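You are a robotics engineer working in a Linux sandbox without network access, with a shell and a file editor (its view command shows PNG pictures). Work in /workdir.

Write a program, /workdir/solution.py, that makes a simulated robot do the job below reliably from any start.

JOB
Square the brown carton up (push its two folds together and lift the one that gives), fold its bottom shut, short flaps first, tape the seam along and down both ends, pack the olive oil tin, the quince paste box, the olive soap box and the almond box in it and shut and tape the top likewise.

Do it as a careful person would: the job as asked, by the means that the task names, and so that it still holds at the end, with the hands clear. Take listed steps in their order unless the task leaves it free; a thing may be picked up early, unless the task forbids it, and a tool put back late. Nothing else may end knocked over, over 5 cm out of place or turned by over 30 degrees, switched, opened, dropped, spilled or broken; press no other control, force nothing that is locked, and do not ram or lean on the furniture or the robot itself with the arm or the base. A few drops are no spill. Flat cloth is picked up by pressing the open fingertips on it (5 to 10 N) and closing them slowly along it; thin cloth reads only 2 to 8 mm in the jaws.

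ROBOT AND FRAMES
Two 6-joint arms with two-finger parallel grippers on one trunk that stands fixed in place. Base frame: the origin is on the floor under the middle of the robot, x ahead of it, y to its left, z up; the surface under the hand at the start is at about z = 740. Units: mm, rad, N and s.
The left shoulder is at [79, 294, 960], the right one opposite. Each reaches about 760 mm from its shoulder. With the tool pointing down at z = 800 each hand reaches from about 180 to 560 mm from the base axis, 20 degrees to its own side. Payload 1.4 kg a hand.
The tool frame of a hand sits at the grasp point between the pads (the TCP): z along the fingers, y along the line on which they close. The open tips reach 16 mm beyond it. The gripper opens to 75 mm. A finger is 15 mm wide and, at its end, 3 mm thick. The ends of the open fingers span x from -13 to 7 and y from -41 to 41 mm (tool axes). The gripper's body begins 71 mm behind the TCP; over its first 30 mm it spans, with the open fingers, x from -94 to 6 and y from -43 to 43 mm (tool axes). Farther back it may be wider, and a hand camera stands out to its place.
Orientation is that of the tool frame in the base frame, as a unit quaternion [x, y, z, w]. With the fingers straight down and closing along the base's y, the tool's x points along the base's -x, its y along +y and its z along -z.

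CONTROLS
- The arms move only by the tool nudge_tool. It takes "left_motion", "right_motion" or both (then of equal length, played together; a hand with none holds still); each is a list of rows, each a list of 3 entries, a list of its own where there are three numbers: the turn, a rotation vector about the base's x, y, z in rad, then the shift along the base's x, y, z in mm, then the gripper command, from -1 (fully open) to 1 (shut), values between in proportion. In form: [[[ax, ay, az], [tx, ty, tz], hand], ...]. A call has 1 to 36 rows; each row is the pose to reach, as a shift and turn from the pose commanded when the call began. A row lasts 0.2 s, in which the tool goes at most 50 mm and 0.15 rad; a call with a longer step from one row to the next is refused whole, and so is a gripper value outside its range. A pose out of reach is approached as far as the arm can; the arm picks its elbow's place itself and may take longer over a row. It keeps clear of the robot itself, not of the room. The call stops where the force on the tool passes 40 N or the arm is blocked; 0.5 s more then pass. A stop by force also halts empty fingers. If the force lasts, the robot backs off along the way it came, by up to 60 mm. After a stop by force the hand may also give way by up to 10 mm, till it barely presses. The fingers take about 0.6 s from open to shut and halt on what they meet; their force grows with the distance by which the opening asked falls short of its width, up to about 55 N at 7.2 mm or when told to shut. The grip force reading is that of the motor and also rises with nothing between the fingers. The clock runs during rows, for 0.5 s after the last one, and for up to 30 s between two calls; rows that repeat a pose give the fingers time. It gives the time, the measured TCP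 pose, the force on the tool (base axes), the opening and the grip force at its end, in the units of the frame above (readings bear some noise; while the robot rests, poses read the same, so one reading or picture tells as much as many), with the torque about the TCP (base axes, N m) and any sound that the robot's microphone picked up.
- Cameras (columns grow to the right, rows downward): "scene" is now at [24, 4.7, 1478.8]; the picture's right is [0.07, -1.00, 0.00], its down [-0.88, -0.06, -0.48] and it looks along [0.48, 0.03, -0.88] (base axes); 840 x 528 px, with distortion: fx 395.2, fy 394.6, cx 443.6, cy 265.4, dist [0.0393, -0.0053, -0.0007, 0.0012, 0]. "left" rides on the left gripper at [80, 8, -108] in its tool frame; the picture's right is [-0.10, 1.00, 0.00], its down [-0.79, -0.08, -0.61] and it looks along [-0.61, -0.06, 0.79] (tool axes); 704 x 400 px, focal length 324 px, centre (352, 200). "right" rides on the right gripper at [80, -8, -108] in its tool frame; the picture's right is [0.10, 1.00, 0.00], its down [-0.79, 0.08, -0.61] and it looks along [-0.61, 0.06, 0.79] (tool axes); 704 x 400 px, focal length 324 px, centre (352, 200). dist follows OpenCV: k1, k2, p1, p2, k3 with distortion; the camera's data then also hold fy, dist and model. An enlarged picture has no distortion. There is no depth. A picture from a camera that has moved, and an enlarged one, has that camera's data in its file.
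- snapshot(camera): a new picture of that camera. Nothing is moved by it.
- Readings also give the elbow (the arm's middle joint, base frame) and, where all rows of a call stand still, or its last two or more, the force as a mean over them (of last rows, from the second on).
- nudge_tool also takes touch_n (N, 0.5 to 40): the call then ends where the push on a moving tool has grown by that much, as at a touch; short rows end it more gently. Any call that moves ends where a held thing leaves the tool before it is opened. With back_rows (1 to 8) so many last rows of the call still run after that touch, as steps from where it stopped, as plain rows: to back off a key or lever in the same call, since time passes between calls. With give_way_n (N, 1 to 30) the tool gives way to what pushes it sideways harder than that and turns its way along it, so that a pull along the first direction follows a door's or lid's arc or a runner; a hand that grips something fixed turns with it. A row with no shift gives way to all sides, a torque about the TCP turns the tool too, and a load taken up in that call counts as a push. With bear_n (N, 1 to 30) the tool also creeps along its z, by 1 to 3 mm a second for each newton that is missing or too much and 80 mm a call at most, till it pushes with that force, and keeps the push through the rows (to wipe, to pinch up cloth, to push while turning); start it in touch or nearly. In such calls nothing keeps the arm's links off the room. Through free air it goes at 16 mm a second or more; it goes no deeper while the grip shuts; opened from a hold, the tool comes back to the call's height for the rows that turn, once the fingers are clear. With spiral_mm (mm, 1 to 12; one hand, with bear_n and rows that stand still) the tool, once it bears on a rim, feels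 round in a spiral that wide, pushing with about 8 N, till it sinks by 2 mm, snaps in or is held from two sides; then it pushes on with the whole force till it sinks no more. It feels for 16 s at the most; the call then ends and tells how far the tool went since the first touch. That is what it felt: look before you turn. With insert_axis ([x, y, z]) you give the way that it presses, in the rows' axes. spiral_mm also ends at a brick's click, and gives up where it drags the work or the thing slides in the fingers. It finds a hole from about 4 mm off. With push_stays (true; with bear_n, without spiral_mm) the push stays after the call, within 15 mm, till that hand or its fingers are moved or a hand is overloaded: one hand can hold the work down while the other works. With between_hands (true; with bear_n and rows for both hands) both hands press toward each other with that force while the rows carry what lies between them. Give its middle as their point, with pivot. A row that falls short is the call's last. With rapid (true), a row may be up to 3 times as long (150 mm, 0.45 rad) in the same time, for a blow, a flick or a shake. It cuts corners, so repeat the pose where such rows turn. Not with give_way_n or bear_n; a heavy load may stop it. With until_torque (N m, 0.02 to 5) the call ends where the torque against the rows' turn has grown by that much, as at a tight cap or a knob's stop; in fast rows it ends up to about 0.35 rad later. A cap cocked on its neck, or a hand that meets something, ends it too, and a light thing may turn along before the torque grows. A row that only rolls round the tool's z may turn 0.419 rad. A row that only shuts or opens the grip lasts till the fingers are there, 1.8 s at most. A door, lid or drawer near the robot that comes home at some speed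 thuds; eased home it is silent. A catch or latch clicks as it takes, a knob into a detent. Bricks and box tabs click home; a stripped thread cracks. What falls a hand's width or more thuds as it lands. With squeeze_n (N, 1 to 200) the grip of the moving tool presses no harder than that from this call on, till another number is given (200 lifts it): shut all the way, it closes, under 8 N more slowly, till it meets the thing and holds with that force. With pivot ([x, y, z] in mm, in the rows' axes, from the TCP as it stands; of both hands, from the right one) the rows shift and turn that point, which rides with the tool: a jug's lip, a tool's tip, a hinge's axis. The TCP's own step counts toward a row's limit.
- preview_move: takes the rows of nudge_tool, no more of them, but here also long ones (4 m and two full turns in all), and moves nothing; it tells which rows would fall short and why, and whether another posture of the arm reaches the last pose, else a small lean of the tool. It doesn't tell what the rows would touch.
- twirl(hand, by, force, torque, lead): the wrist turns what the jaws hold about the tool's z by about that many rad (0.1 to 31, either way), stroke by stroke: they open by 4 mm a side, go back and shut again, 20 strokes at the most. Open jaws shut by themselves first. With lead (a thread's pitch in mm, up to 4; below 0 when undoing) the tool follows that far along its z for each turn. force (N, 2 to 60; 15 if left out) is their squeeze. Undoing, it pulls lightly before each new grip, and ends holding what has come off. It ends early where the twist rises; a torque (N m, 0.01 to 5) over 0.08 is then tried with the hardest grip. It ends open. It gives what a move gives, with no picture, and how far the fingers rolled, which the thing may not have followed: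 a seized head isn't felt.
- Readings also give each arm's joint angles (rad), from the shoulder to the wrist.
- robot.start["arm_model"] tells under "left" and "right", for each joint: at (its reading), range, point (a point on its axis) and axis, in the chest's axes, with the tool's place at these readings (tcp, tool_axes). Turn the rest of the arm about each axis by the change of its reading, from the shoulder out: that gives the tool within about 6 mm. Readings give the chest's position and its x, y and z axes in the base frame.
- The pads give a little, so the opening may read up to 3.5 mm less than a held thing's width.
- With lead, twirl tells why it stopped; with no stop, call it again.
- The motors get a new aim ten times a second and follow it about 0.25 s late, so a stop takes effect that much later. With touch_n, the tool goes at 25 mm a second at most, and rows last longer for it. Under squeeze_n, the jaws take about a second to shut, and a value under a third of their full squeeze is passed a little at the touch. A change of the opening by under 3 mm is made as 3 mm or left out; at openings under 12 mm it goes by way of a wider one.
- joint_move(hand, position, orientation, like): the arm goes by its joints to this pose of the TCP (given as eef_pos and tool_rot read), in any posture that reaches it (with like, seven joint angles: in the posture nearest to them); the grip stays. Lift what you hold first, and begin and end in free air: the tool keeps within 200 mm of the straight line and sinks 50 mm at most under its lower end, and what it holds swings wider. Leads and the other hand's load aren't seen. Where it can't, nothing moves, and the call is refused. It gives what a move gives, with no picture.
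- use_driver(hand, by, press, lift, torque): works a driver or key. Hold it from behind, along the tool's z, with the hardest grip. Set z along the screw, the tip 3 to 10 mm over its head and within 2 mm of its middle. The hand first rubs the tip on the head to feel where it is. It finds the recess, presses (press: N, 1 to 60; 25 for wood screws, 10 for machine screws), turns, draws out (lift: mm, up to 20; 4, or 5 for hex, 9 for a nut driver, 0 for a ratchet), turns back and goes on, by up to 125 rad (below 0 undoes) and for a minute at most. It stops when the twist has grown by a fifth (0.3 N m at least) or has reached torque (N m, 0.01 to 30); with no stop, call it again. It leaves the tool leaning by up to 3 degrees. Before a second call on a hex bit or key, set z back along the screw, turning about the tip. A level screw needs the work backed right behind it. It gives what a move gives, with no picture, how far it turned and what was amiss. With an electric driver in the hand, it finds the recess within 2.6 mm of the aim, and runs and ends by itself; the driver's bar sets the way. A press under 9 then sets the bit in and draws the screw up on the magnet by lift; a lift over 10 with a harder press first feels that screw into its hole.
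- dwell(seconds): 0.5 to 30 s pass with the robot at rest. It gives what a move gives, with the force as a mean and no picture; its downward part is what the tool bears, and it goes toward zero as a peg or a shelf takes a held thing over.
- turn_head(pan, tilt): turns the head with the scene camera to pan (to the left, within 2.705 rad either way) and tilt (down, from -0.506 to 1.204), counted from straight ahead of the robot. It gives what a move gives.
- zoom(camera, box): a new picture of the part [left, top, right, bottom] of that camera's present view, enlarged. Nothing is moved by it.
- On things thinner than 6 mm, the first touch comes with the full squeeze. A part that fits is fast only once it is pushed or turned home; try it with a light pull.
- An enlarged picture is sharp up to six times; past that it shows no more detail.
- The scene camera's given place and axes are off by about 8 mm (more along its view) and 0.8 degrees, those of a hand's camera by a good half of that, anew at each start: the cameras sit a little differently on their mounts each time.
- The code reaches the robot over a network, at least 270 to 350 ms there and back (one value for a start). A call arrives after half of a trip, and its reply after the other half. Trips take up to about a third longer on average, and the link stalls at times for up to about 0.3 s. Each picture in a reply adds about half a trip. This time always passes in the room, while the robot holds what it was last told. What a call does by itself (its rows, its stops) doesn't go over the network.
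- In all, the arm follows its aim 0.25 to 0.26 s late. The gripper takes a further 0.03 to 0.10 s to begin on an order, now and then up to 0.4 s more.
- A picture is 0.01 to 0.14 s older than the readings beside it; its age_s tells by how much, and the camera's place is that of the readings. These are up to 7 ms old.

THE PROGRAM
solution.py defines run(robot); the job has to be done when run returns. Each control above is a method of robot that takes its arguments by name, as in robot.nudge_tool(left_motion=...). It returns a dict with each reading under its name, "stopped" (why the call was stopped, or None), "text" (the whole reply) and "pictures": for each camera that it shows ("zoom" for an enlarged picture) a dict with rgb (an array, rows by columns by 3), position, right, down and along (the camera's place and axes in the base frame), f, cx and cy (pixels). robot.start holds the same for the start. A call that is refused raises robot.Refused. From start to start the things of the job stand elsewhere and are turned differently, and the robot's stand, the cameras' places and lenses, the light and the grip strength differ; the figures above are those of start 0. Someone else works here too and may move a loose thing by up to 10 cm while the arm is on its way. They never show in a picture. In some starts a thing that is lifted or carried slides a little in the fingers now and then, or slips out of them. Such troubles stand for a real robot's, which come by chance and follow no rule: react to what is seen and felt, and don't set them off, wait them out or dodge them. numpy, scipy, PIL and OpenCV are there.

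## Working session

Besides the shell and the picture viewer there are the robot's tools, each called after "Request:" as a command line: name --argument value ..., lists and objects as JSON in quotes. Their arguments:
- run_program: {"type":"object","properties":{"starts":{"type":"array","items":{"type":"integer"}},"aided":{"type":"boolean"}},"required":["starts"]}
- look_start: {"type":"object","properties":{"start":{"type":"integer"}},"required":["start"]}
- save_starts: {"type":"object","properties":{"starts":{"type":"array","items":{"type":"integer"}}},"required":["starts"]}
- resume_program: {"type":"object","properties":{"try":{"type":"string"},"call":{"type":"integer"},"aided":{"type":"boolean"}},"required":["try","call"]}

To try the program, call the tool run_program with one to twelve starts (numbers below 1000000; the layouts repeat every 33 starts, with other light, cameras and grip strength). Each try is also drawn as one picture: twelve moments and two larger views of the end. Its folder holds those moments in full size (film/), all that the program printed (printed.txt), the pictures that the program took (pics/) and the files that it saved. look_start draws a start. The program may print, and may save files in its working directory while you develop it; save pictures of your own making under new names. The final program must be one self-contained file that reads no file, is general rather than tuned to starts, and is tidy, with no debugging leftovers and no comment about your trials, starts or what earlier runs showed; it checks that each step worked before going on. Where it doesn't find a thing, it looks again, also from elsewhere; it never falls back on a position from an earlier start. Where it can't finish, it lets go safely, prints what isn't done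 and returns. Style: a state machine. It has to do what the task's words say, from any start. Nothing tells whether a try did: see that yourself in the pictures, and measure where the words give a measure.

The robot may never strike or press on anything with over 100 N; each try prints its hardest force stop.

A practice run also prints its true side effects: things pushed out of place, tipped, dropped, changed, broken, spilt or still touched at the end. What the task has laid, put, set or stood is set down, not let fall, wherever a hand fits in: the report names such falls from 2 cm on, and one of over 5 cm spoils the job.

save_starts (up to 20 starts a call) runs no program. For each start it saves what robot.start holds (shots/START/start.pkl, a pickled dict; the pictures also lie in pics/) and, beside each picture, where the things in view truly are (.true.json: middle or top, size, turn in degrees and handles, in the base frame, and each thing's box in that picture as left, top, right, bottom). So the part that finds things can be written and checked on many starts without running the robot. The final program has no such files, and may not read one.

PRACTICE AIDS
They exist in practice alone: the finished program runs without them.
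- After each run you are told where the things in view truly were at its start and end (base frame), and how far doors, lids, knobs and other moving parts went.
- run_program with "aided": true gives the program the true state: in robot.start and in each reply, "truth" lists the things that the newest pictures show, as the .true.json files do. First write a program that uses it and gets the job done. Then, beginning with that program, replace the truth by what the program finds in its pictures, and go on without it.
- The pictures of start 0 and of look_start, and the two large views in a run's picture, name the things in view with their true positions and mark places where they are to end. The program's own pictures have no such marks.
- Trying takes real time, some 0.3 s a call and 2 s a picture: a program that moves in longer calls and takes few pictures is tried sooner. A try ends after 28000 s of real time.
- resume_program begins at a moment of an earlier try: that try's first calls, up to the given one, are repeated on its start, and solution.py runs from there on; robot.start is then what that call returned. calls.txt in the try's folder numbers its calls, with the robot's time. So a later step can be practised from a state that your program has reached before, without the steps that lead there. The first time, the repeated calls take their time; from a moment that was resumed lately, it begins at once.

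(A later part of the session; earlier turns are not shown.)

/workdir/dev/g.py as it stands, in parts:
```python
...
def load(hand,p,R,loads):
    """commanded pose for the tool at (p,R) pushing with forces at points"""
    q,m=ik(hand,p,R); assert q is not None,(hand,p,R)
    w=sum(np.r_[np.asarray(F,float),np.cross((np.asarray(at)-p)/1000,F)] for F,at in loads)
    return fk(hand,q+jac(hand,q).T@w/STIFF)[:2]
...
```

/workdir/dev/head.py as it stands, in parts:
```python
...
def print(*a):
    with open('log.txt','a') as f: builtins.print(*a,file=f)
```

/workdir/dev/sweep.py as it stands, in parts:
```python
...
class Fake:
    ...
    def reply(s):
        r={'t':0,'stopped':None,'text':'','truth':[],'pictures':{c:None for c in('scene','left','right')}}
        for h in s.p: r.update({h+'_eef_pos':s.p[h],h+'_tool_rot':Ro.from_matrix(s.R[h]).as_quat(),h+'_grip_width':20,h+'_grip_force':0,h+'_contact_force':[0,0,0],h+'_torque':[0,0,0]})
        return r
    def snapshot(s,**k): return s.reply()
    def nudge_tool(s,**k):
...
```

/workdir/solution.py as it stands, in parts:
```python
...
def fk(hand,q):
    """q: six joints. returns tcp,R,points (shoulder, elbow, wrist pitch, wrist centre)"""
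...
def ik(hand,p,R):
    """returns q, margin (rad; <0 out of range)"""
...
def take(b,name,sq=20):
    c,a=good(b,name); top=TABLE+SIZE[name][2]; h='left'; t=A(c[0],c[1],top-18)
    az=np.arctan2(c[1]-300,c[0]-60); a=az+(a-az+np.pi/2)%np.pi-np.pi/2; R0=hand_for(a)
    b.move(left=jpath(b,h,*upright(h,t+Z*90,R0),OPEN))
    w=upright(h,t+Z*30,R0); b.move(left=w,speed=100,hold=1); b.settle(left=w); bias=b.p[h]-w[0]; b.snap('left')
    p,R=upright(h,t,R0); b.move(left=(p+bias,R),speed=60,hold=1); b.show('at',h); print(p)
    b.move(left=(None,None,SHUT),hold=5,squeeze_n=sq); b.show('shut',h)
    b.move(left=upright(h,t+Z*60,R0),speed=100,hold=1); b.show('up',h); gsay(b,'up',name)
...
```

```bash
cd /workdir; cat dev/vis.py dev/lay.py dev/camerr.py dev/sweep.py dev/dry.py dev/col.py; cat lg pm cm zc montage.py; ls shots/0 shots/0/pics; ls runs | tail -30; du -sh runs; df -h . | tail -1
```

```text
import numpy as np, cv2, json, pickle
from PIL import Image
def load(path):
    p=json.load(open(path.replace('.png','.json'))); p['rgb']=np.array(Image.open(path).convert('RGB')); return p
def project(p,X):
    d=np.asarray(X,float)-np.array(p['position'])
    z=d@np.array(p['along']); x=d@np.array(p['right'])/z; y=d@np.array(p['down'])/z
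    if p.get('dist'):
        k1,k2,p1,p2,k3=p['dist']; r=x*x+y*y; s=1+k1*r+k2*r*r+k3*r**3
        x,y=x*s+2*p1*x*y+p2*(r+2*x*x), y*s+p1*(r+2*y*y)+2*p2*x*y
        x=np.where(r>4,1e3,x)
    x=np.where(z>0,x,1e3)
    return np.stack([p['cx']+p['f']*x,p['cy']+p.get('fy',p['f'])*y],-1)
def ray(p,uv):
    uv=np.asarray(uv,float).reshape(-1,1,2)
    K=np.array([[p['f'],0,p['cx']],[0,p.get('fy',p['f']),p['cy']],[0,0,1]])
    n=cv2.undistortPoints(uv,K,np.array(p.get('dist') or [0,0,0,0,0],float)).reshape(-1,2)
    return n[:,:1]*p['right']+n[:,1:]*p['down']+np.array(p['along'])
def onplane(p,uv,z):
    d=ray(p,uv); o=np.array(p['position']); return o+d*((z-o[2])/d[:,2:])
def topview(p,z=740,x0=100,x1=950,y0=-800,y1=550,res=2.0):
    xs=np.arange(x1,x0,-res); ys=np.arange(y1,y0,-res)
    X=np.stack(list(np.meshgrid(xs,ys,indexing='ij'))+[np.full((len(xs),len(ys)),z)],-1)
    uv=project(p,X).astype(np.float32)
    return cv2.remap(p['rgb'],uv[...,0],uv[...,1],cv2.INTER_LINEAR)
import json,glob,numpy as np
def layout(i):
    o={}
    for f in sorted(glob.glob(f'/workdir/shots/{i}/pics/*.true.json')):
        t=json.load(open(f)); t=t if isinstance(t,list) else t['things']
        for x in t: o[x['name']]=x
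    return o
GOODS=['olive oil tin','quince paste box','olive soap box','almond box']
import sys; sys.path.insert(0,'dev')
from vis import *
from kin import *
from scipy.optimize import least_squares
np.set_printoptions(suppress=True,precision=1,linewidth=170)
def corners(t):
    s=np.array(t['size'])/2
    C=np.array([[a,b,c] for a in(-1,1) for b in(-1,1) for c in(-1,1)])*s
    return C@Rz(np.radians(t['yaw'])).T+t['centre']
for i in range(0,33,2):
    o=f'{i:2d}'
    for c in ['scene','left','right']:
        p=load(f'shots/{i}/pics/000_{c}.png'); T=json.load(open(f'shots/{i}/pics/000_{c}.true.json'))['things']
        H,W=p['rgb'].shape[:2]
        D=[]
        for t in T:
            if t['name'].endswith('box') and 'box' in t:
                uv=project(p,corners(t)); bb=np.r_[uv.min(0),uv.max(0)]; d=np.array(t['box'])-bb
                if abs(d[0]-d[2])<5 and abs(d[1]-d[3])<5: D.append([(d[0]+d[2])/2,(d[1]+d[3])/2])
        o+=f' | {c} '+(str(np.degrees(np.mean(D,0)/p['f']))+f' n{len(D)}' if D else '-')
    print(o)
"""margins of a routine over carton poses (perfect fake robot)"""
import sys,os,numpy as np,builtins
sys.path.insert(0,'/workdir'); os.chdir('/tmp')
from scipy.spatial.transform import Rotation as Ro
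import solution as S
from solution import *
print=builtins.print
exec(open('/workdir/dev/col.py').read())
S.print=lambda *a:None; S.look=lambda *a:None; S.mark=lambda *a:None
class Fake:
    class Refused(Exception): pass
    def __init__(s,p,R):
        s.p=dict(p); s.R=dict(R); s.start=s.reply(); s.w={'left':(9,0),'right':(9,0),'dist':(999,0),'base':(999,0),'low':(999,0)}; s.skip=1
    def reply(s):
        r={'t':0,'stopped':None,'text':'','truth':[],'pictures':{c:None for c in('scene','left','right')}}
        for h in s.p: r.update({h+'_eef_pos':s.p[h],h+'_tool_rot':Ro.from_matrix(s.R[h]).as_quat(),h+'_grip_width':20,h+'_grip_force':0,h+'_contact_force':[0,0,0],h+'_torque':[0,0,0]})
        return r
    def snapshot(s,**k): return s.reply()
    def nudge_tool(s,**k):
        p0,R0=dict(s.p),dict(s.R); n=max(len(k.get(h+'_motion',[])) for h in s.p); ln=sys._getframe(2).f_lineno
        def rec(k,v): s.w[k]=min(s.w[k],(v,ln))
        for i in sorted(set(range(n-1,-1,-3))):
            for h in s.p:
                if h+'_motion' in k: w=k[h+'_motion'][i]; s.p[h]=p0[h]+w[1]; s.R[h]=Ro.from_rotvec(w[0]).as_matrix()@R0[h]
            if s.skip and i<n-1: continue
            cs={h:capsules(h,s.p[h],s.R[h],30) for h in s.p}
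            for h in s.p:
                rec(h,cs[h][1]); P=cloud(s.p[h],s.R[h],30); rec('base',boxgap(P,A(-200,-450,800),A(170,450,860))); rec('low',P[np.linalg.norm(P-s.p[h],axis=1)>60,2].min()-740)
            if all(c[0] for c in cs.values()): rec('dist',dist(cs['left'][0],cs['right'][0]))
        s.skip=0
        return s.reply()
def trial(f):
    r=Fake({'left':A(300,300,950),'right':A(300,-300,950)},{h:DOWN for h in SIDE}); b=Bot(r)
    try: f(b)
    except Exception as e: return 'X'
    w=r.w; return f"L{w['left'][0]:.2f} R{w['right'][0]:.2f} d{w['dist'][0]:.0f} b{w['base'][0]:.0f}@{w['base'][1]} z{w['low'][0]:.0f}"
"""dry run of solution.py with a perfect fake robot: reports reach trouble and arm distances"""
import sys,pickle,os,numpy as np,json
sys.path.insert(0,'/workdir')
from scipy.spatial.transform import Rotation as Ro
os.chdir('/tmp')
import solution as S, builtins
from solution import *
print=builtins.print
exec(open('/workdir/dev/col.py').read())
S.print=lambda *a: builtins.print(*a) if a and str(a[0]).startswith(('!!','MARK')) else None
class Fake:
    class Refused(Exception): pass
    def __init__(s,p,R,truth):
        s.p=dict(p); s.R=dict(R); s.truth=truth; s.t=0; s.start=s.reply()
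    def reply(s):
        r={'t':s.t,'stopped':None,'text':'','truth':s.truth,'pictures':{c:None for c in('scene','left','right')}}
        for h in s.p: r.update({h+'_eef_pos':s.p[h],h+'_tool_rot':Ro.from_matrix(s.R[h]).as_quat(),h+'_grip_width':20,h+'_grip_force':0,h+'_contact_force':[0,0,0],h+'_torque':[0,0,0]})
        return r
    def snapshot(s,**k): return s.reply()
    def dwell(s,**k): return s.reply()
    def zoom(s,**k): return s.reply()
    def nudge_tool(s,**k):
        p0,R0=dict(s.p),dict(s.R); n=max(len(k.get(h+'_motion',[])) for h in s.p); s.t+=n*0.2+0.9; d=999; base=999; low=999; m={h:9 for h in s.p}
        for i in range(n):
            for h in s.p:
                if h+'_motion' in k: w=k[h+'_motion'][i]; s.p[h]=p0[h]+w[1]; s.R[h]=Ro.from_rotvec(w[0]).as_matrix()@R0[h]
            cs={h:capsules(h,s.p[h],s.R[h],30) for h in s.p}
            for h in cs: m[h]=min(m[h],cs[h][1])
            for h in s.p:
                P=cloud(s.p[h],s.R[h],30); base=min(base,boxgap(P,A(-200,-450,800),A(170,450,860))); low=min(low,P[np.linalg.norm(P-s.p[h],axis=1)>60,2].min()-740)
            if all(c[0] for c in cs.values()): d=min(d,dist(cs['left'][0],cs['right'][0]))
        if base<30 or low<15 or d<50 or min(m.values())<0.15:
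            f=sys._getframe(2); print(f.f_code.co_name,f.f_lineno,'dist',int(d),'base',int(base),'low',int(low),{h:round(float(v),2) for h,v in m.items()})
        return s.reply()
p,R,g,_=pickle.load(open('/workdir/runs/'+sys.argv[1],'rb'))
truth=[]
want=[(A(445,28),np.radians(-2))]
def sw(b,c,yaw,c1,yaw1,*a,_s=S.slide): _s(b,c,yaw,c1,yaw1,*a); want.append((c1,yaw1))
S.slide=sw; S.where=lambda b: want[-1]; S.look=lambda *a:None; S.mark=lambda b,t:print('MARK',t,round(b.r['t'])); S.restore=lambda *a:None
f=Fake(p,R,truth); S.run(f); print('t',f.t)
def capsules(h,p,R,w=75):
    q,m=ik(h,p,R)
    if q is None: return None,m
    _,_,(S,E,W4,W)=fk(h,q); Aq=Rz(-SIDE[h]*q[0]); E2=E+Aq@Ry(q[1]+q[2])@A(-60,0,0)
    t=lambda *v:p+R@A(*v)
    return [(S-Z*100,S,50),(S,E,38),(E,E2,42),(E2,W4,35),(W4,W,38),(W,t(-44,0,-110),36),(t(-70,0,-86),t(-20,0,-86),45),(t(-44,w/2,-60),t(-3,w/2,8),14),(t(-44,-w/2,-60),t(-3,-w/2,8),14),(t(6,0,-120),t(82,0,-122),22)],m
def guncaps(r,G):
    t=lambda *v:r+G@A(*v)
    return [(t(0,0,-14),t(0,0,14),15),(t(20,10,0),t(107,62,0),30),(t(107,62,0),t(108,62,0),55),(t(163,38,0),t(285,38,0),18)]
TRUNK=[(A(0,0,860),A(0,0,1480),45)]
TS=np.linspace(0,1,7)
def dist(a,b):
    pa=np.array([s[0]+(s[1]-s[0])*t for s in a for t in TS]); ra=np.repeat([s[2] for s in a],7)
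    pb=np.array([s[0]+(s[1]-s[0])*t for s in b for t in TS]); rb=np.repeat([s[2] for s in b],7)
    return (np.linalg.norm(pa[:,None]-pb[None],axis=2)-ra[:,None]-rb[None]).min()
def cloud(p,R,w=0):
    P=[]
    for s in (-1,1):
        for t in (0.3,0.6,1): P+=[(-13-79*t,s*(w/2+3+10*t),16-70*t),(7,s*(w/2+3+20*t),16-76*t)]
        P+=[(x,43*s,z) for x in (-94,-44,6) for z in (-73,-101)]
        P+=[(x,8+22*s,z) for x in (65,100) for z in (-105,-140)]
    P+=[(-44+36*np.cos(a),36*np.sin(a),z) for a in np.arange(0,6.2,0.78) for z in (-110,-166,-200)]
    return p+np.array(P)@R.T
def boxgap(P,lo,hi):
    d=np.maximum(lo-P,P-hi); return np.where((d>0).any(1),np.linalg.norm(np.maximum(d,0),axis=1),d.max(1)).min()
#!/bin/bash
d=$(ls -d /workdir/runs/* | tail -1); echo $d; cat $d/log.txt | cut -c1-220 | tail -${1:-60}
#!/bin/bash
# pm n cols width [pattern]: montage of last n pictures of last run
d=$(ls -d /workdir/runs/* | tail -1); python3 /workdir/montage.py /workdir/m.png ${2:-3} ${3:-520} $(ls $d/pics/*.png | grep -v 000_ | grep "${4:-png}" | tail -${1:-9})
#!/bin/bash
# cm n cols l t r b [scale]: montage of crops of the last n scene pictures of the last run
python3 - "$@" <<'P'
import sys,glob
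from PIL import Image,ImageDraw
n,cols,l,t,r,b=map(int,sys.argv[1:7]); k=float(sys.argv[7]) if len(sys.argv)>7 else 1.3
d=sorted(glob.glob('/workdir/runs/*'))[-1]; fs=sorted(glob.glob(d+'/pics/*_scene.png'))[-n:]
w,h=int((r-l)*k),int((b-t)*k); M=Image.new('RGB',(w*cols,h*((len(fs)+cols-1)//cols)))
for i,f in enumerate(fs):
    im=Image.open(f).convert('RGB').crop((l,t,r,b)).resize((w,h),Image.BICUBIC); ImageDraw.Draw(im).text((2,2),f[-13:-10],fill='yellow'); M.paste(im,(i%cols*w,i//cols*h))
M.save('/workdir/m.png')
P
#!/bin/bash
# zc n cols x0 y0 x1 y1 (fractions) width: crops of the last n zooms
python3 - "$@" <<'P'
import sys,glob
from PIL import Image,ImageDraw
n,cols=map(int,sys.argv[1:3]); x0,y0,x1,y1=map(float,sys.argv[3:7]); w=int(sys.argv[7])
d=sorted(glob.glob('/workdir/runs/*'))[-1]; fs=sorted(glob.glob(d+'/pics/*_zoom.png'))[-n:]
W,H=Image.open(fs[0]).size; h=int(w*(y1-y0)*H/((x1-x0)*W)); M=Image.new('RGB',(w*cols,h*((len(fs)+cols-1)//cols)))
for i,f in enumerate(fs):
    im=Image.open(f).convert('RGB'); W,H=im.size; im=im.crop((int(x0*W),int(y0*H),int(x1*W),int(y1*H))).resize((w,h),Image.BICUBIC); ImageDraw.Draw(im).text((2,2),f[-12:-9],fill='yellow'); M.paste(im,(i%cols*w,i//cols*h))
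M.save('/workdir/m.png')
P
import sys
from PIL import Image, ImageDraw
def montage(files,out,cols=3,w=600,labels=None):
    ims=[Image.open(f).convert('RGB') for f in files]
    hs=[int(i.height*w/i.width) for i in ims]
    h=max(hs)
    rows=(len(ims)+cols-1)//cols
    M=Image.new('RGB',(cols*w,rows*h))
    for k,i in enumerate(ims):
        i=i.resize((w,hs[k]),Image.LANCZOS)
        d=ImageDraw.Draw(i); t=(labels[k] if labels else '/'.join(files[k].split('/')[-3:]))
        d.rectangle([0,0,6*len(t)+4,12],fill='black'); d.text((2,0),t,fill='yellow')
        M.paste(i,((k%cols)*w,(k//cols)*h))
    M.save(out)
if __name__=='__main__':
    montage(sys.argv[4:],sys.argv[1],int(sys.argv[2]),int(sys.argv[3]))
shots/0:
pics
start.pkl

shots/0/pics:
000_left.json
000_left.png
000_left.true.json
000_right.json
000_right.png
000_right.true.json
000_scene.json
000_scene.png
000_scene.true.json
055_start24
056_start24
057_start24
058_start24
059_start24
060_start24
061_start24
062_start24
063_start24
064_start24
065_start24
066_start24
067_start24
068_start24
069_start24
070_start24
071_start24
072_start24
073_start24
074_start24
075_start24
076_start24
077_start24
078_start24
079_start24
080_start24
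081_start24
082_start24
083_start24
084_start24
997M	runs
/dev/vda        252G  2.6G   79G   4% /
```

View /workdir/start0/pics/000_scene.png

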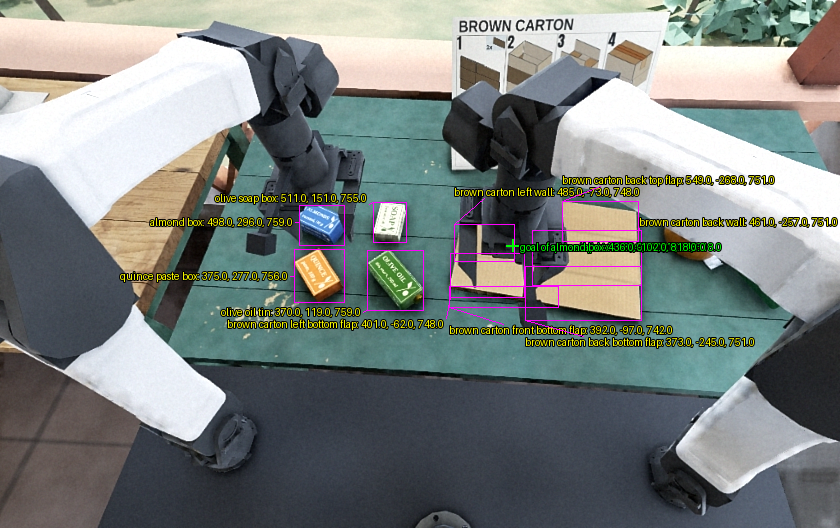

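```bash
cd /workdir; cat shots/0/pics/000_scene.json; echo; python3 - <<'P'
import pickle,json
s=pickle.load(open('shots/0/start.pkl','rb')); print(s.keys())
t=json.load(open('shots/0/pics/000_scene.true.json')); print(t.keys() if isinstance(t,dict) else '')
for x in t['things']: print(x)
P
ls runs/084_start24 runs/084_start24/pics | head -30; tail -5 runs/084_start24/calls.txt | cut -c1-200; grep -h "reach" runs/*/log.txt | grep ">>" | cut -c1-400 | sort | uniq | head -8
```

```text
{"position": [24.0, 4.7, 1478.8], "right": [0.0661, -0.9978, 0.0], "down": [-0.8757, -0.058, -0.4794], "along": [0.4783, 0.0317, -0.8776], "f": 395.2, "cx": 443.6, "cy": 265.4, "fy": 394.6, "dist": [0.0393, -0.0053, -0.0007, 0.0012, 0], "model": "radial", "age_s": 0.05}
dict_keys(['stopped', 'text', 't', 'left_eef_pos', 'left_tool_rot', 'left_contact_force', 'left_torque', 'left_grip_width', 'left_grip_force', 'left_joint angles', 'left_elbow', 'right_eef_pos', 'right_tool_rot', 'right_contact_force', 'right_torque', 'right_grip_width', 'right_grip_force', 'right_joint angles', 'right_elbow', 'chest position', 'chest axes', 'head pan, tilt', 'pictures', 'arm_model'])
dict_keys(['time_s', 'things'])
{'name': 'brown carton', 'centre': [480.0, -108.0, 742.0], 'size': [220.0, 101.0, 4.0], 'yaw': -97.0, 'tilt': 0, 'foot_top_z': [740.0, 743.0]}
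{'name': 'olive oil tin', 'centre': [370.0, 119.0, 759.0], 'size': [123.0, 55.0, 38.0], 'yaw': -137.0, 'tilt': 0, 'foot_top_z': [740.0, 778.0], 'box': [367, 250, 423, 310]}
{'name': 'brown carton inside', 'top': [436.0, -102.0, 818.0], 'size': [208.0, 138.0], 'yaw': -97.0}
{'name': 'quince paste box', 'centre': [375.0, 277.0, 756.0], 'size': [90.0, 56.0, 32.0], 'yaw': -141.0, 'tilt': 0, 'foot_top_z': [740.0, 772.0], 'box': [294, 249, 344, 302]}
{'name': 'olive soap box', 'centre': [511.0, 151.0, 755.0], 'size': [80.0, 52.0, 30.0], 'yaw': 176.0, 'tilt': 0, 'foot_top_z': [740.0, 770.0], 'box': [373, 202, 406, 242]}
{'name': 'almond box', 'centre': [498.0, 296.0, 759.0], 'size': [88.0, 54.0, 38.0], 'yaw': -114.0, 'tilt': 0, 'foot_top_z': [740.0, 778.0], 'box': [299, 205, 344, 245]}
{'name': 'brown carton left bottom flap', 'centre': [401.0, -62.0, 748.0], 'handles': [[368.0, -82.0, 749.0]], 'moves': 'turns', 'axis': [-0.13, -0.99, 0.03], 'pivot': [438.0, -67.0, 748.0], 'now': 0.0, 'shut_open': [90.0, 0.0], 'box': [450, 253, 524, 297]}
{'name': 'brown carton front bottom flap', 'centre': [392.0, -97.0, 742.0], 'handles': [[367.0, -57.0, 742.0]], 'moves': 'turns', 'axis': [0.13, 0.99, 0.0], 'pivot': [430.0, -101.0, 742.0], 'now': 0.0, 'shut_open': [90.0, 0.0], 'box': [449, 286, 558, 307]}
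{'name': 'brown carton back bottom flap', 'centre': [373.0, -245.0, 751.0], 'handles': [[339.0, -277.0, 751.0]], 'moves': 'turns', 'axis': [-0.13, -0.99, 0.0], 'pivot': [411.0, -250.0, 751.0], 'now': 0.0, 'shut_open': [90.0, 0.0], 'box': [525, 266, 641, 320]}
{'name': 'brown carton left wall', 'centre': [485.0, -73.0, 748.0], 'moves': 'turns', 'axis': [-0.99, 0.13, 0.0], 'pivot': [475.0, -148.0, 749.0], 'now': 2.0, 'shut_open': [90.0, 0.0], 'box': [454, 224, 514, 261]}
{'name': 'brown carton back wall', 'centre': [461.0, -257.0, 751.0], 'moves': 'turns', 'axis': [-0.99, 0.13, 0.0], 'pivot': [447.0, -366.0, 749.0], 'now': 178.0, 'shut_open': [90.0, 0.0], 'box': [532, 230, 641, 285]}
{'name': 'brown carton left top flap', 'centre': [569.0, -84.0, 748.0], 'handles': [[599.0, -88.0, 748.0]], 'moves': 'turns', 'axis': [0.13, 0.99, -0.03], 'pivot': [531.0, -79.0, 748.0], 'now': 0.0, 'shut_open': [90.0, 0.0]}
{'name': 'brown carton front top flap', 'centre': [568.0, -119.0, 742.0], 'handles': [[598.0, -123.0, 742.0]], 'moves': 'turns', 'axis': [-0.13, -0.99, 0.0], 'pivot': [531.0, -114.0, 742.0], 'now': 0.0, 'shut_open': [90.0, 0.0]}
{'name': 'brown carton back top flap', 'centre': [549.0, -268.0, 751.0], 'handles': [[579.0, -272.0, 751.0]], 'moves': 'turns', 'axis': [0.13, 0.99, 0.0], 'pivot': [511.0, -263.0, 751.0], 'now': 0.0, 'shut_open': [90.0, 0.0], 'box': [562, 201, 638, 241]}
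runs/084_start24:
calls.txt
film
film.png
log.txt
mark_678.7.pkl
mark_685.6.pkl
mark_716.9.pkl
mark_734.1.pkl
mark_748.3.pkl
mark_758.8.pkl
mark_772.6.pkl
mark_789.6.pkl
pics
printed.txt
solution.py

runs/084_start24/pics:
374_scene.json
374_scene.png
375_scene.json
375_scene.png
380_scene.json
380_scene.png
386_scene.json
386_scene.png
388_scene.json
388_scene.png
391_scene.json
391_scene.png
385 785.4 s nudge_tool
386 789.6 s nudge_tool
387 789.9 s snapshot
388 790.4 s snapshot
389 790.8 s zoom
  >> ["left hand out of reach, approached as far as the arm can: row 1 (row 1: the arm would meet the robot's body; short by 10.0 mm and 0.0 rad)"]
  >> ["left hand out of reach, approached as far as the arm can: row 1 (row 1: the arm would meet the robot's body; short by 13.0 mm and 0.052 rad)", 'stopped in row 2 (left hand): the arm was blocked (hand on s']
  >> ["left hand out of reach, approached as far as the arm can: row 4 (row 4: the arm would meet the robot's body; short by 6.0 mm and 0.0 rad)"]
  >> ['left hand out of reach, approached as far as the arm can: ro', 'right hand out of reach, approached as far as the arm can: r']
  >> ['left hand out of reach, approached as far as the arm can: ro']
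  >> ['left hand out of reach, approached as far as the arm can: row 1 (row 1: the arm would meet the other arm; short by 19.0 mm and 0.052 rad)']
  >> ['left hand out of reach, approached as far as the arm can: row 15 (row 15: joint 6 at its end (1 is at the shoulder); short by 13.0 mm and 0.017 rad)', 'the left forearm leant on something, up to 11 N', 'hardest press of base, trunk or arm so far: 32 N']
  >> ['left hand out of reach, approached as far as the arm can: row 2 (row 2: joint 4 at its end (1 is at the shoulder); short by 12.0 mm and 0.0 rad)']
```

```bash
mkdir -p /workdir/src; cd /workdir; cat > src/a_base.py <<'E'
"""Squares up the brown carton, tapes its bottom, packs the four goods and tapes its top.

Lengths are in mm, forces in N and angles in degrees, all in the robot's base frame unless said otherwise.
"""
from typing import NamedTuple

import cv2
import numpy as np
from scipy import ndimage
from scipy.optimize import least_squares
from scipy.spatial.transform import Rotation

# ---------------------------------------------------------------------------------------------- geometry

TABLE = 740.0
X, Y, Z = np.eye(3)
SIDE = {'left': 1.0, 'right': -1.0}
ramp = np.interp


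class Trouble(Exception):
    """A step did not go as planned."""


def vec(*values):
    return np.array(values, float)


def norm(v):
    return float(np.linalg.norm(v))


def unit(v):
    return np.asarray(v, float) / norm(v)


def sin(angle):
    return np.sin(np.radians(angle))


def cos(angle):
    return np.cos(np.radians(angle))


def bearing(v):
    return float(np.degrees(np.arctan2(v[1], v[0])))


def wrap(angle, period=360):
    return (angle + period / 2) % period - period / 2


def rot_x(angle):
    c, s = cos(angle), sin(angle)
    return np.array([[1, 0, 0], [0, c, -s], [0, s, c]])


def rot_y(angle):
    c, s = cos(angle), sin(angle)
    return np.array([[c, 0, s], [0, 1, 0], [-s, 0, c]])


def rot_z(angle):
    c, s = cos(angle), sin(angle)
    return np.array([[c, -s, 0], [s, c, 0], [0, 0, 1]])


def rot(axis, angle):
    return Rotation.from_rotvec(unit(axis) * np.radians(angle)).as_matrix()


def rotvec(matrix):
    return Rotation.from_matrix(matrix).as_rotvec()


class Place(NamedTuple):
    """Where the middle of a thing is, seen from above, and how the thing is turned."""
    x: float
    y: float
    yaw: float

    @property
    def xy(self):
        return vec(self.x, self.y)

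    @property
    def R(self):
        return rot_z(self.yaw)

    def at(self, x, y, z):
        """The point with these coordinates in the thing's axes; z is the height over the floor."""
        return vec(self.x, self.y, 0) + self.R @ vec(x, y, z)

    def local(self, points):
        return (np.asarray(points) - vec(self.x, self.y, 0)) @ self.R

    def shifted(self, x, y, yaw=0.0):
        return Place(*self.at(x, y, 0)[:2], self.yaw + yaw)

    def toward(self, other, share):
        return Place(*(np.array(self) + (np.array(other) - np.array(self)) * share))

    def near(self, other, mm, degrees):
        return norm(self.xy - other.xy) <= mm and abs(wrap(self.yaw - other.yaw, 180)) <= degrees


class Pose(NamedTuple):
    """A pose of the tool and the opening of its fingers (None: as it is)."""
    p: np.ndarray
    R: np.ndarray
    gap: float = None

    def moved(self, shift):
        return self._replace(p=self.p + shift)

    def opened(self, gap):
        return self._replace(gap=gap)

    @property
    def tips(self):
        return self.p + self.R[:, 2] * TIP


# ---------------------------------------------------------------------------------------------- the arms

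TIP = 16.0
OPEN, SHUT = 75.0, 0.0
DOWN = rot_y(180)
SHOULDER = {hand: vec(60, 300 * side, 960) for hand, side in SIDE.items()}
UPPER_ARM, FOREARM, WRIST = 264.0, np.hypot(245, 60), 74.0
ELBOW_BEND = bearing((245, 60))
HAND = vec(44, 0, 166.3)
JOINT_MIN = np.degrees([-2.583, -1.536, 0.035, -1.536, 0.035, -2.059])
JOINT_MAX = np.degrees([3.019, 2.059, 3.054, 1.536, 3.107, 2.059])
JOINT_STIFFNESS = np.radians([80, 80, 80, 10, 10, 10])  # N m a degree


def forward(hand, q):
    """The tool's pose at these joint angles, and the places of shoulder, elbow and wrist."""
    mirror = -SIDE[hand]
    base = rot_z(mirror * q[0])
    shoulder = SHOULDER[hand] + base @ X * 20
    elbow = shoulder + base @ rot_y(q[1]) @ Z * UPPER_ARM
    wrist = elbow + base @ rot_y(q[1] + q[2] - ELBOW_BEND) @ Z * FOREARM
    pitched = base @ rot_y(q[1] + q[2] + q[3])
    centre = wrist + pitched @ Z * WRIST
    R = pitched @ rot_x(mirror * (q[4] - 90)) @ rot_z(mirror * q[5])
    return Pose(centre + R @ HAND, R), (shoulder, elbow, wrist, centre)


def inverse(hand, pose):
    """Joint angles for a pose (None if it is too far) and the degrees left to the nearest limit."""
    mirror = -SIDE[hand]
    d = pose.p - pose.R @ HAND - SHOULDER[hand]
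    swing = bearing(d)
    M = rot_z(-swing) @ pose.R
    pitch = wrap(bearing((M[2, 2], M[0, 2])) - 123) + 123
    yaw = -np.degrees(np.arcsin(np.clip(M[1, 2], -1, 1)))
    roll = bearing((rot_x(-yaw) @ rot_y(-pitch) @ M)[:, 0])
    out, up = norm(d[:2]) - 20 - WRIST * sin(pitch), d[2] - WRIST * cos(pitch)
    lack = np.hypot(out, up) - UPPER_ARM - FOREARM
    if lack > 0:
        return None, -1 - lack
    bend = np.degrees(np.arccos(max(-1, (out ** 2 + up ** 2 - UPPER_ARM ** 2 - FOREARM ** 2)
                                    / (2 * UPPER_ARM * FOREARM))))
    lift = bearing((up, out)) - bearing((UPPER_ARM + FOREARM * cos(bend), FOREARM * sin(bend)))
    elbow = bend + ELBOW_BEND
    q = vec(mirror * swing, lift, elbow, pitch - lift - elbow, mirror * yaw + 90, mirror * roll)
    return q, min(np.min(q - JOINT_MIN), np.min(JOINT_MAX - q), bend)


def margin(hand, pose):
    return inverse(hand, pose)[1]


def reachable(hand, pose):
    """The pose itself, or one near it that the arm can take."""
    q, left = inverse(hand, pose)
    if left >= 1.7:
        return pose
    while q is None or q[2] - ELBOW_BEND < 3:
        pose = pose.moved(-2 * unit(pose.p - pose.R @ HAND - SHOULDER[hand]))
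        q, left = inverse(hand, pose)
    return forward(hand, np.clip(q, JOINT_MIN + 1.8, JOINT_MAX - 1.8))[0].opened(pose.gap)


def loaded(hand, pose, *loads):
    """The command under which the soft arm rests at the pose while it exerts the loads (force, point)."""
    pose = reachable(hand, pose)
    q = inverse(hand, pose)[0]
    force = sum(f for f, _ in loads)
    moment = sum(np.cross(point - pose.p, f) for f, point in loads)
    torques = []
    for step in np.degrees(np.eye(6) * 1e-5):
        other = forward(hand, q + step)[0]
        torques.append(((other.p - pose.p) @ force + rotvec(other.R @ pose.R.T) @ moment) / 1e-2)
    return forward(hand, q + vec(*torques) / JOINT_STIFFNESS)[0].opened(pose.gap)


def tips_at(point, R, gap=None):
    return Pose(point - R[:, 2] * TIP, R, gap)


def pressing(hand, point, R, force, gap=None):
    """The command that makes the fingertips push with a force at a point."""
    return loaded(hand, tips_at(point, R, gap), (force, point))


def aim(heading, tilt, lean=0.0):
    """The tool tilted from straight down toward a heading, and leaned sideways."""
    return rot_z(heading) @ rot_x(lean) @ rot_y(-tilt) @ DOWN


def outward(hand, point):
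    return bearing(point[:2] - SHOULDER[hand][:2])


def upright(hand, point, R, least=0.0, spare=7.0):
    """R, tilted away from the shoulder as little as it takes to put the fingertips at a point."""
    axis = -rot_z(outward(hand, point)) @ Y
    for tilt in np.arange(least, 72):
        tilted = rot(axis, tilt) @ R
        if margin(hand, tips_at(point, tilted)) > spare:
            break
    return tilted


def hull(pose):
    """Points on the outline of a hand."""
    half = (OPEN if pose.gap is None else pose.gap) / 2 + 3
    points = [(-44 + 40 * cos(a), 40 * sin(a), z) for a in range(0, 360, 60) for z in (-110, -170, -210)]
    for s in (-1, 1):
        for t in (0, 0.3, 0.6, 1):
            points += [(-13 - 79 * t, s * (half + 10 * t), 16 - 70 * t), (7, s * (half + 28 * t), 16 - 76 * t)]
        points += [(x, 43 * s, z) for x in (-94, -44, 6) for z in (-73, -101)]
        points += [(x, 30 * s, z) for x in (65, 100) for z in (-105, -140)]
    return pose.p + np.array(points) @ pose.R.T


class Arms:
    """Moves the hands along waypoints and keeps track of what they were last told."""

    def __init__(self, robot):
        self.robot = robot
        self.reply = robot.start
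        self.told = {hand: self.pose(hand) for hand in SIDE}
        self.adrift = set()

    def pose(self, hand):
        return Pose(vec(*self.reply[hand + '_eef_pos']),
                    Rotation.from_quat(self.reply[hand + '_tool_rot']).as_matrix(), self.gap(hand))

    def gap(self, hand):
        return self.reply[hand + '_grip_width']

    def force(self, hand):
        return vec(*self.reply[hand + '_contact_force'])

    def lag(self, hand):
        return self.told[hand].p - self.pose(hand).p

    def move(self, paths, speed=150, turn=35, hold=0, **options):
        """Takes each hand through its pose or list of poses, in step, and rests for `hold` rows.

        Tells whether a touch that was asked for has ended the move; any other stop is trouble.
        """
        rows = self._rows(paths, min(speed * 0.2, 48), min(turn * 0.2, 8.3), hold)
        for first in range(0, len(next(iter(rows.values()))), 36):
            part = {hand: poses[first:first + 36] for hand, poses in rows.items()}
            motions = {hand + '_motion': [self._row(hand, pose) for pose in poses] for hand, poses in part.items()}
            try:
                self.reply = self.robot.nudge_tool(**motions, **options)
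            except self.robot.Refused as refusal:
                raise Trouble(f'a move was refused: {refusal}')
            self.told.update({hand: poses[-1] for hand, poses in part.items()})
            stopped = self.reply['stopped']
            if stopped or 'out of reach' in self.reply['text']:
                for hand in SIDE if stopped else part:
                    self.told[hand] = self.pose(hand).opened(self.told[hand].gap)
                    self.adrift.add(hand)
                if stopped and 'touch_n' in options:
                    return True
                raise Trouble(stopped or 'a pose was out of reach')
        return False

    def _row(self, hand, pose):
        start = self.told[hand]
        return [rotvec(pose.R @ start.R.T).tolist(), (pose.p - start.p).tolist(),
                float(np.clip(1 - 2 * pose.gap / OPEN, -1, 1))]

    def _rows(self, paths, step, turn, hold):
        paths = {hand: [path] if isinstance(path, Pose) else list(path) for hand, path in paths.items()}
        last = {hand: self.told[hand] for hand in paths}
        rows = {hand: [] for hand in paths}
        for k in range(max(map(len, paths.values()))):
            goals = {hand: reachable(hand, path[min(k, len(path) - 1)]) for hand, path in paths.items()}
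            turns = {hand: rotvec(goals[hand].R @ last[hand].R.T) for hand in paths}
            count = int(np.ceil(max(0.5, *(norm(goals[hand].p - last[hand].p) / step for hand in paths),
                                    *(np.degrees(norm(v)) / turn for v in turns.values()))))
            for hand, goal in goals.items():
                start = last[hand]
                gap = start.gap if goal.gap is None else goal.gap
                for share in np.arange(1, count + 1) / count:
                    R = Rotation.from_rotvec(turns[hand] * share).as_matrix() @ start.R
                    rows[hand].append(reachable(hand, Pose(start.p + (goal.p - start.p) * share, R, gap)))
                last[hand] = goal.opened(gap)
        return {hand: poses + poses[-1:] * hold for hand, poses in rows.items()}

    def grip(self, gaps, hold=3, squeeze=200):
        self.move({hand: self.told[hand].opened(gap) for hand, gap in gaps.items()}, hold=hold, squeeze_n=squeeze)

    def anchor(self, hand):
        """Makes the command known again after a stop; the hand must be in free air."""
        if hand in self.adrift:
            pose = self.told[hand]
            self.reply = self.robot.joint_move(hand=hand, position=pose.p.tolist(),
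                                               orientation=Rotation.from_matrix(pose.R).as_quat().tolist())
            self.adrift.discard(hand)

    def travel(self, goals, height, speed=200, turn=41, hold=1, **options):
        """Takes the hands to their goals by way of the joints, lifted over `height` (a function of points)."""
        self.move({hand: self._arch(hand, goal, height) for hand, goal in goals.items()}, speed, turn, hold, **options)

    def _arch(self, hand, goal, height, steps=12):
        start = self.told[hand]
        q0, q1 = (inverse(hand, reachable(hand, pose))[0] for pose in (start, goal))
        gap = start.gap if goal.gap is None else goal.gap
        poses = [forward(hand, q0 + (q1 - q0) * share)[0].opened(gap) for share in np.linspace(0, 1, steps + 1)]
        lifts = vec(*(max(0, np.max(height(points) - points[:, 2])) for points in map(hull, poses)))
        lifts[[0, -1]] = 0
        index = np.arange(steps + 1)
        for k in np.flatnonzero(lifts):
            lifts = np.maximum(lifts, ramp(index, [0, k, steps], [0, lifts[k], 0]))
        return [pose.moved(Z * lift) for pose, lift in zip(poses[1:], lifts[1:])]


def rest_pose(hand, heading):
    """A pose to the side, from which the arm hides nothing of the table."""
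    R = rot_z(SIDE[hand] * heading)
    return Pose(SHOULDER[hand] + R @ vec(270, 0, 70), R @ DOWN, SHUT)


REST = {'left': rest_pose('left', 40), 'right': rest_pose('right', 50)}
E
cat > src/x_cal.py <<'E'

import json
def run(robot):
    arms=Arms(robot)
    arms.travel(REST,lambda P:np.full(len(P),820.))
    out=[]
    for pan,tilt in ((0.5,1.07),(-0.5,1.07),(0,0.75),(0,1.2),(0,1.07)):
        r=robot.turn_head(pan=pan,tilt=tilt)
        s=robot.snapshot(camera='scene')
        out.append((r['head pan, tilt'],list(r.get('pictures',{})),s.get('truth')))
    json.dump(out,open('truth.json','w'))
E
cat > mk <<'E'
#!/bin/bash
# usage: mk parts...   builds solution.py from src
cd /workdir
( for f in "$@"; do cat src/$f.py; done ) > solution.py
python3 -m py_compile solution.py
E
chmod +x mk; ./mk a_base x_cal; python3 - <<'P'
import sys; sys.path.insert(0,'dev')
import solution as S, kin, numpy as np
from dev import kin as K
for h in S.SIDE:
  for _ in range(3):
    q=K.LO+(K.HI-K.LO)*np.random.rand(6)*0.6+0.2
    p,R,_=K.fk(h,q); P,_=S.forward(h,np.degrees(q)); print(np.abs(P.p-p).max(),np.abs(P.R-R).max(),np.radians(S.inverse(h,P)[1]),K.ik(h,p,R)[1])
print(S.DOWN.round(2),K.DOWN.round(2),[S.inverse(h,S.REST[h]) for h in S.SIDE])
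P
```

```text
1.4210854715202004e-14 5.551115123125783e-17 0.9043047210790748 0.9043047210790746
4.973799150320701e-14 1.3877787807814457e-16 -0.8834523265449059 -0.8834523265449103
0.0 1.1102230246251565e-16 0.6343334346512087 0.6343334346512085
0.0 2.498001805406602e-16 0.3230548428223359 0.32305484282233543
1.1368683772161603e-13 1.1102230246251565e-16 0.3053761116237202 0.3053761116237199
5.684341886080802e-14 1.1102230246251565e-16 -0.5615288421981108 -0.5615288421981108
[[-1.  0.  0.]
 [ 0.  1.  0.]
 [-0.  0. -1.]] [[-1.  0.  0.]
 [ 0.  1.  0.]
 [ 0.  0. -1.]] [(array([-4.00000000e+01,  1.02253952e+01,  8.19879721e+01,  8.77866328e+01,
        9.00000000e+01,  2.31578809e-16]), np.float64(0.2196845559283247)), (array([-5.00000000e+01,  1.02253952e+01,  8.19879721e+01,  8.77866328e+01,
        9.00000000e+01,  9.97736377e-15]), np.float64(0.2196845559283247))]
```

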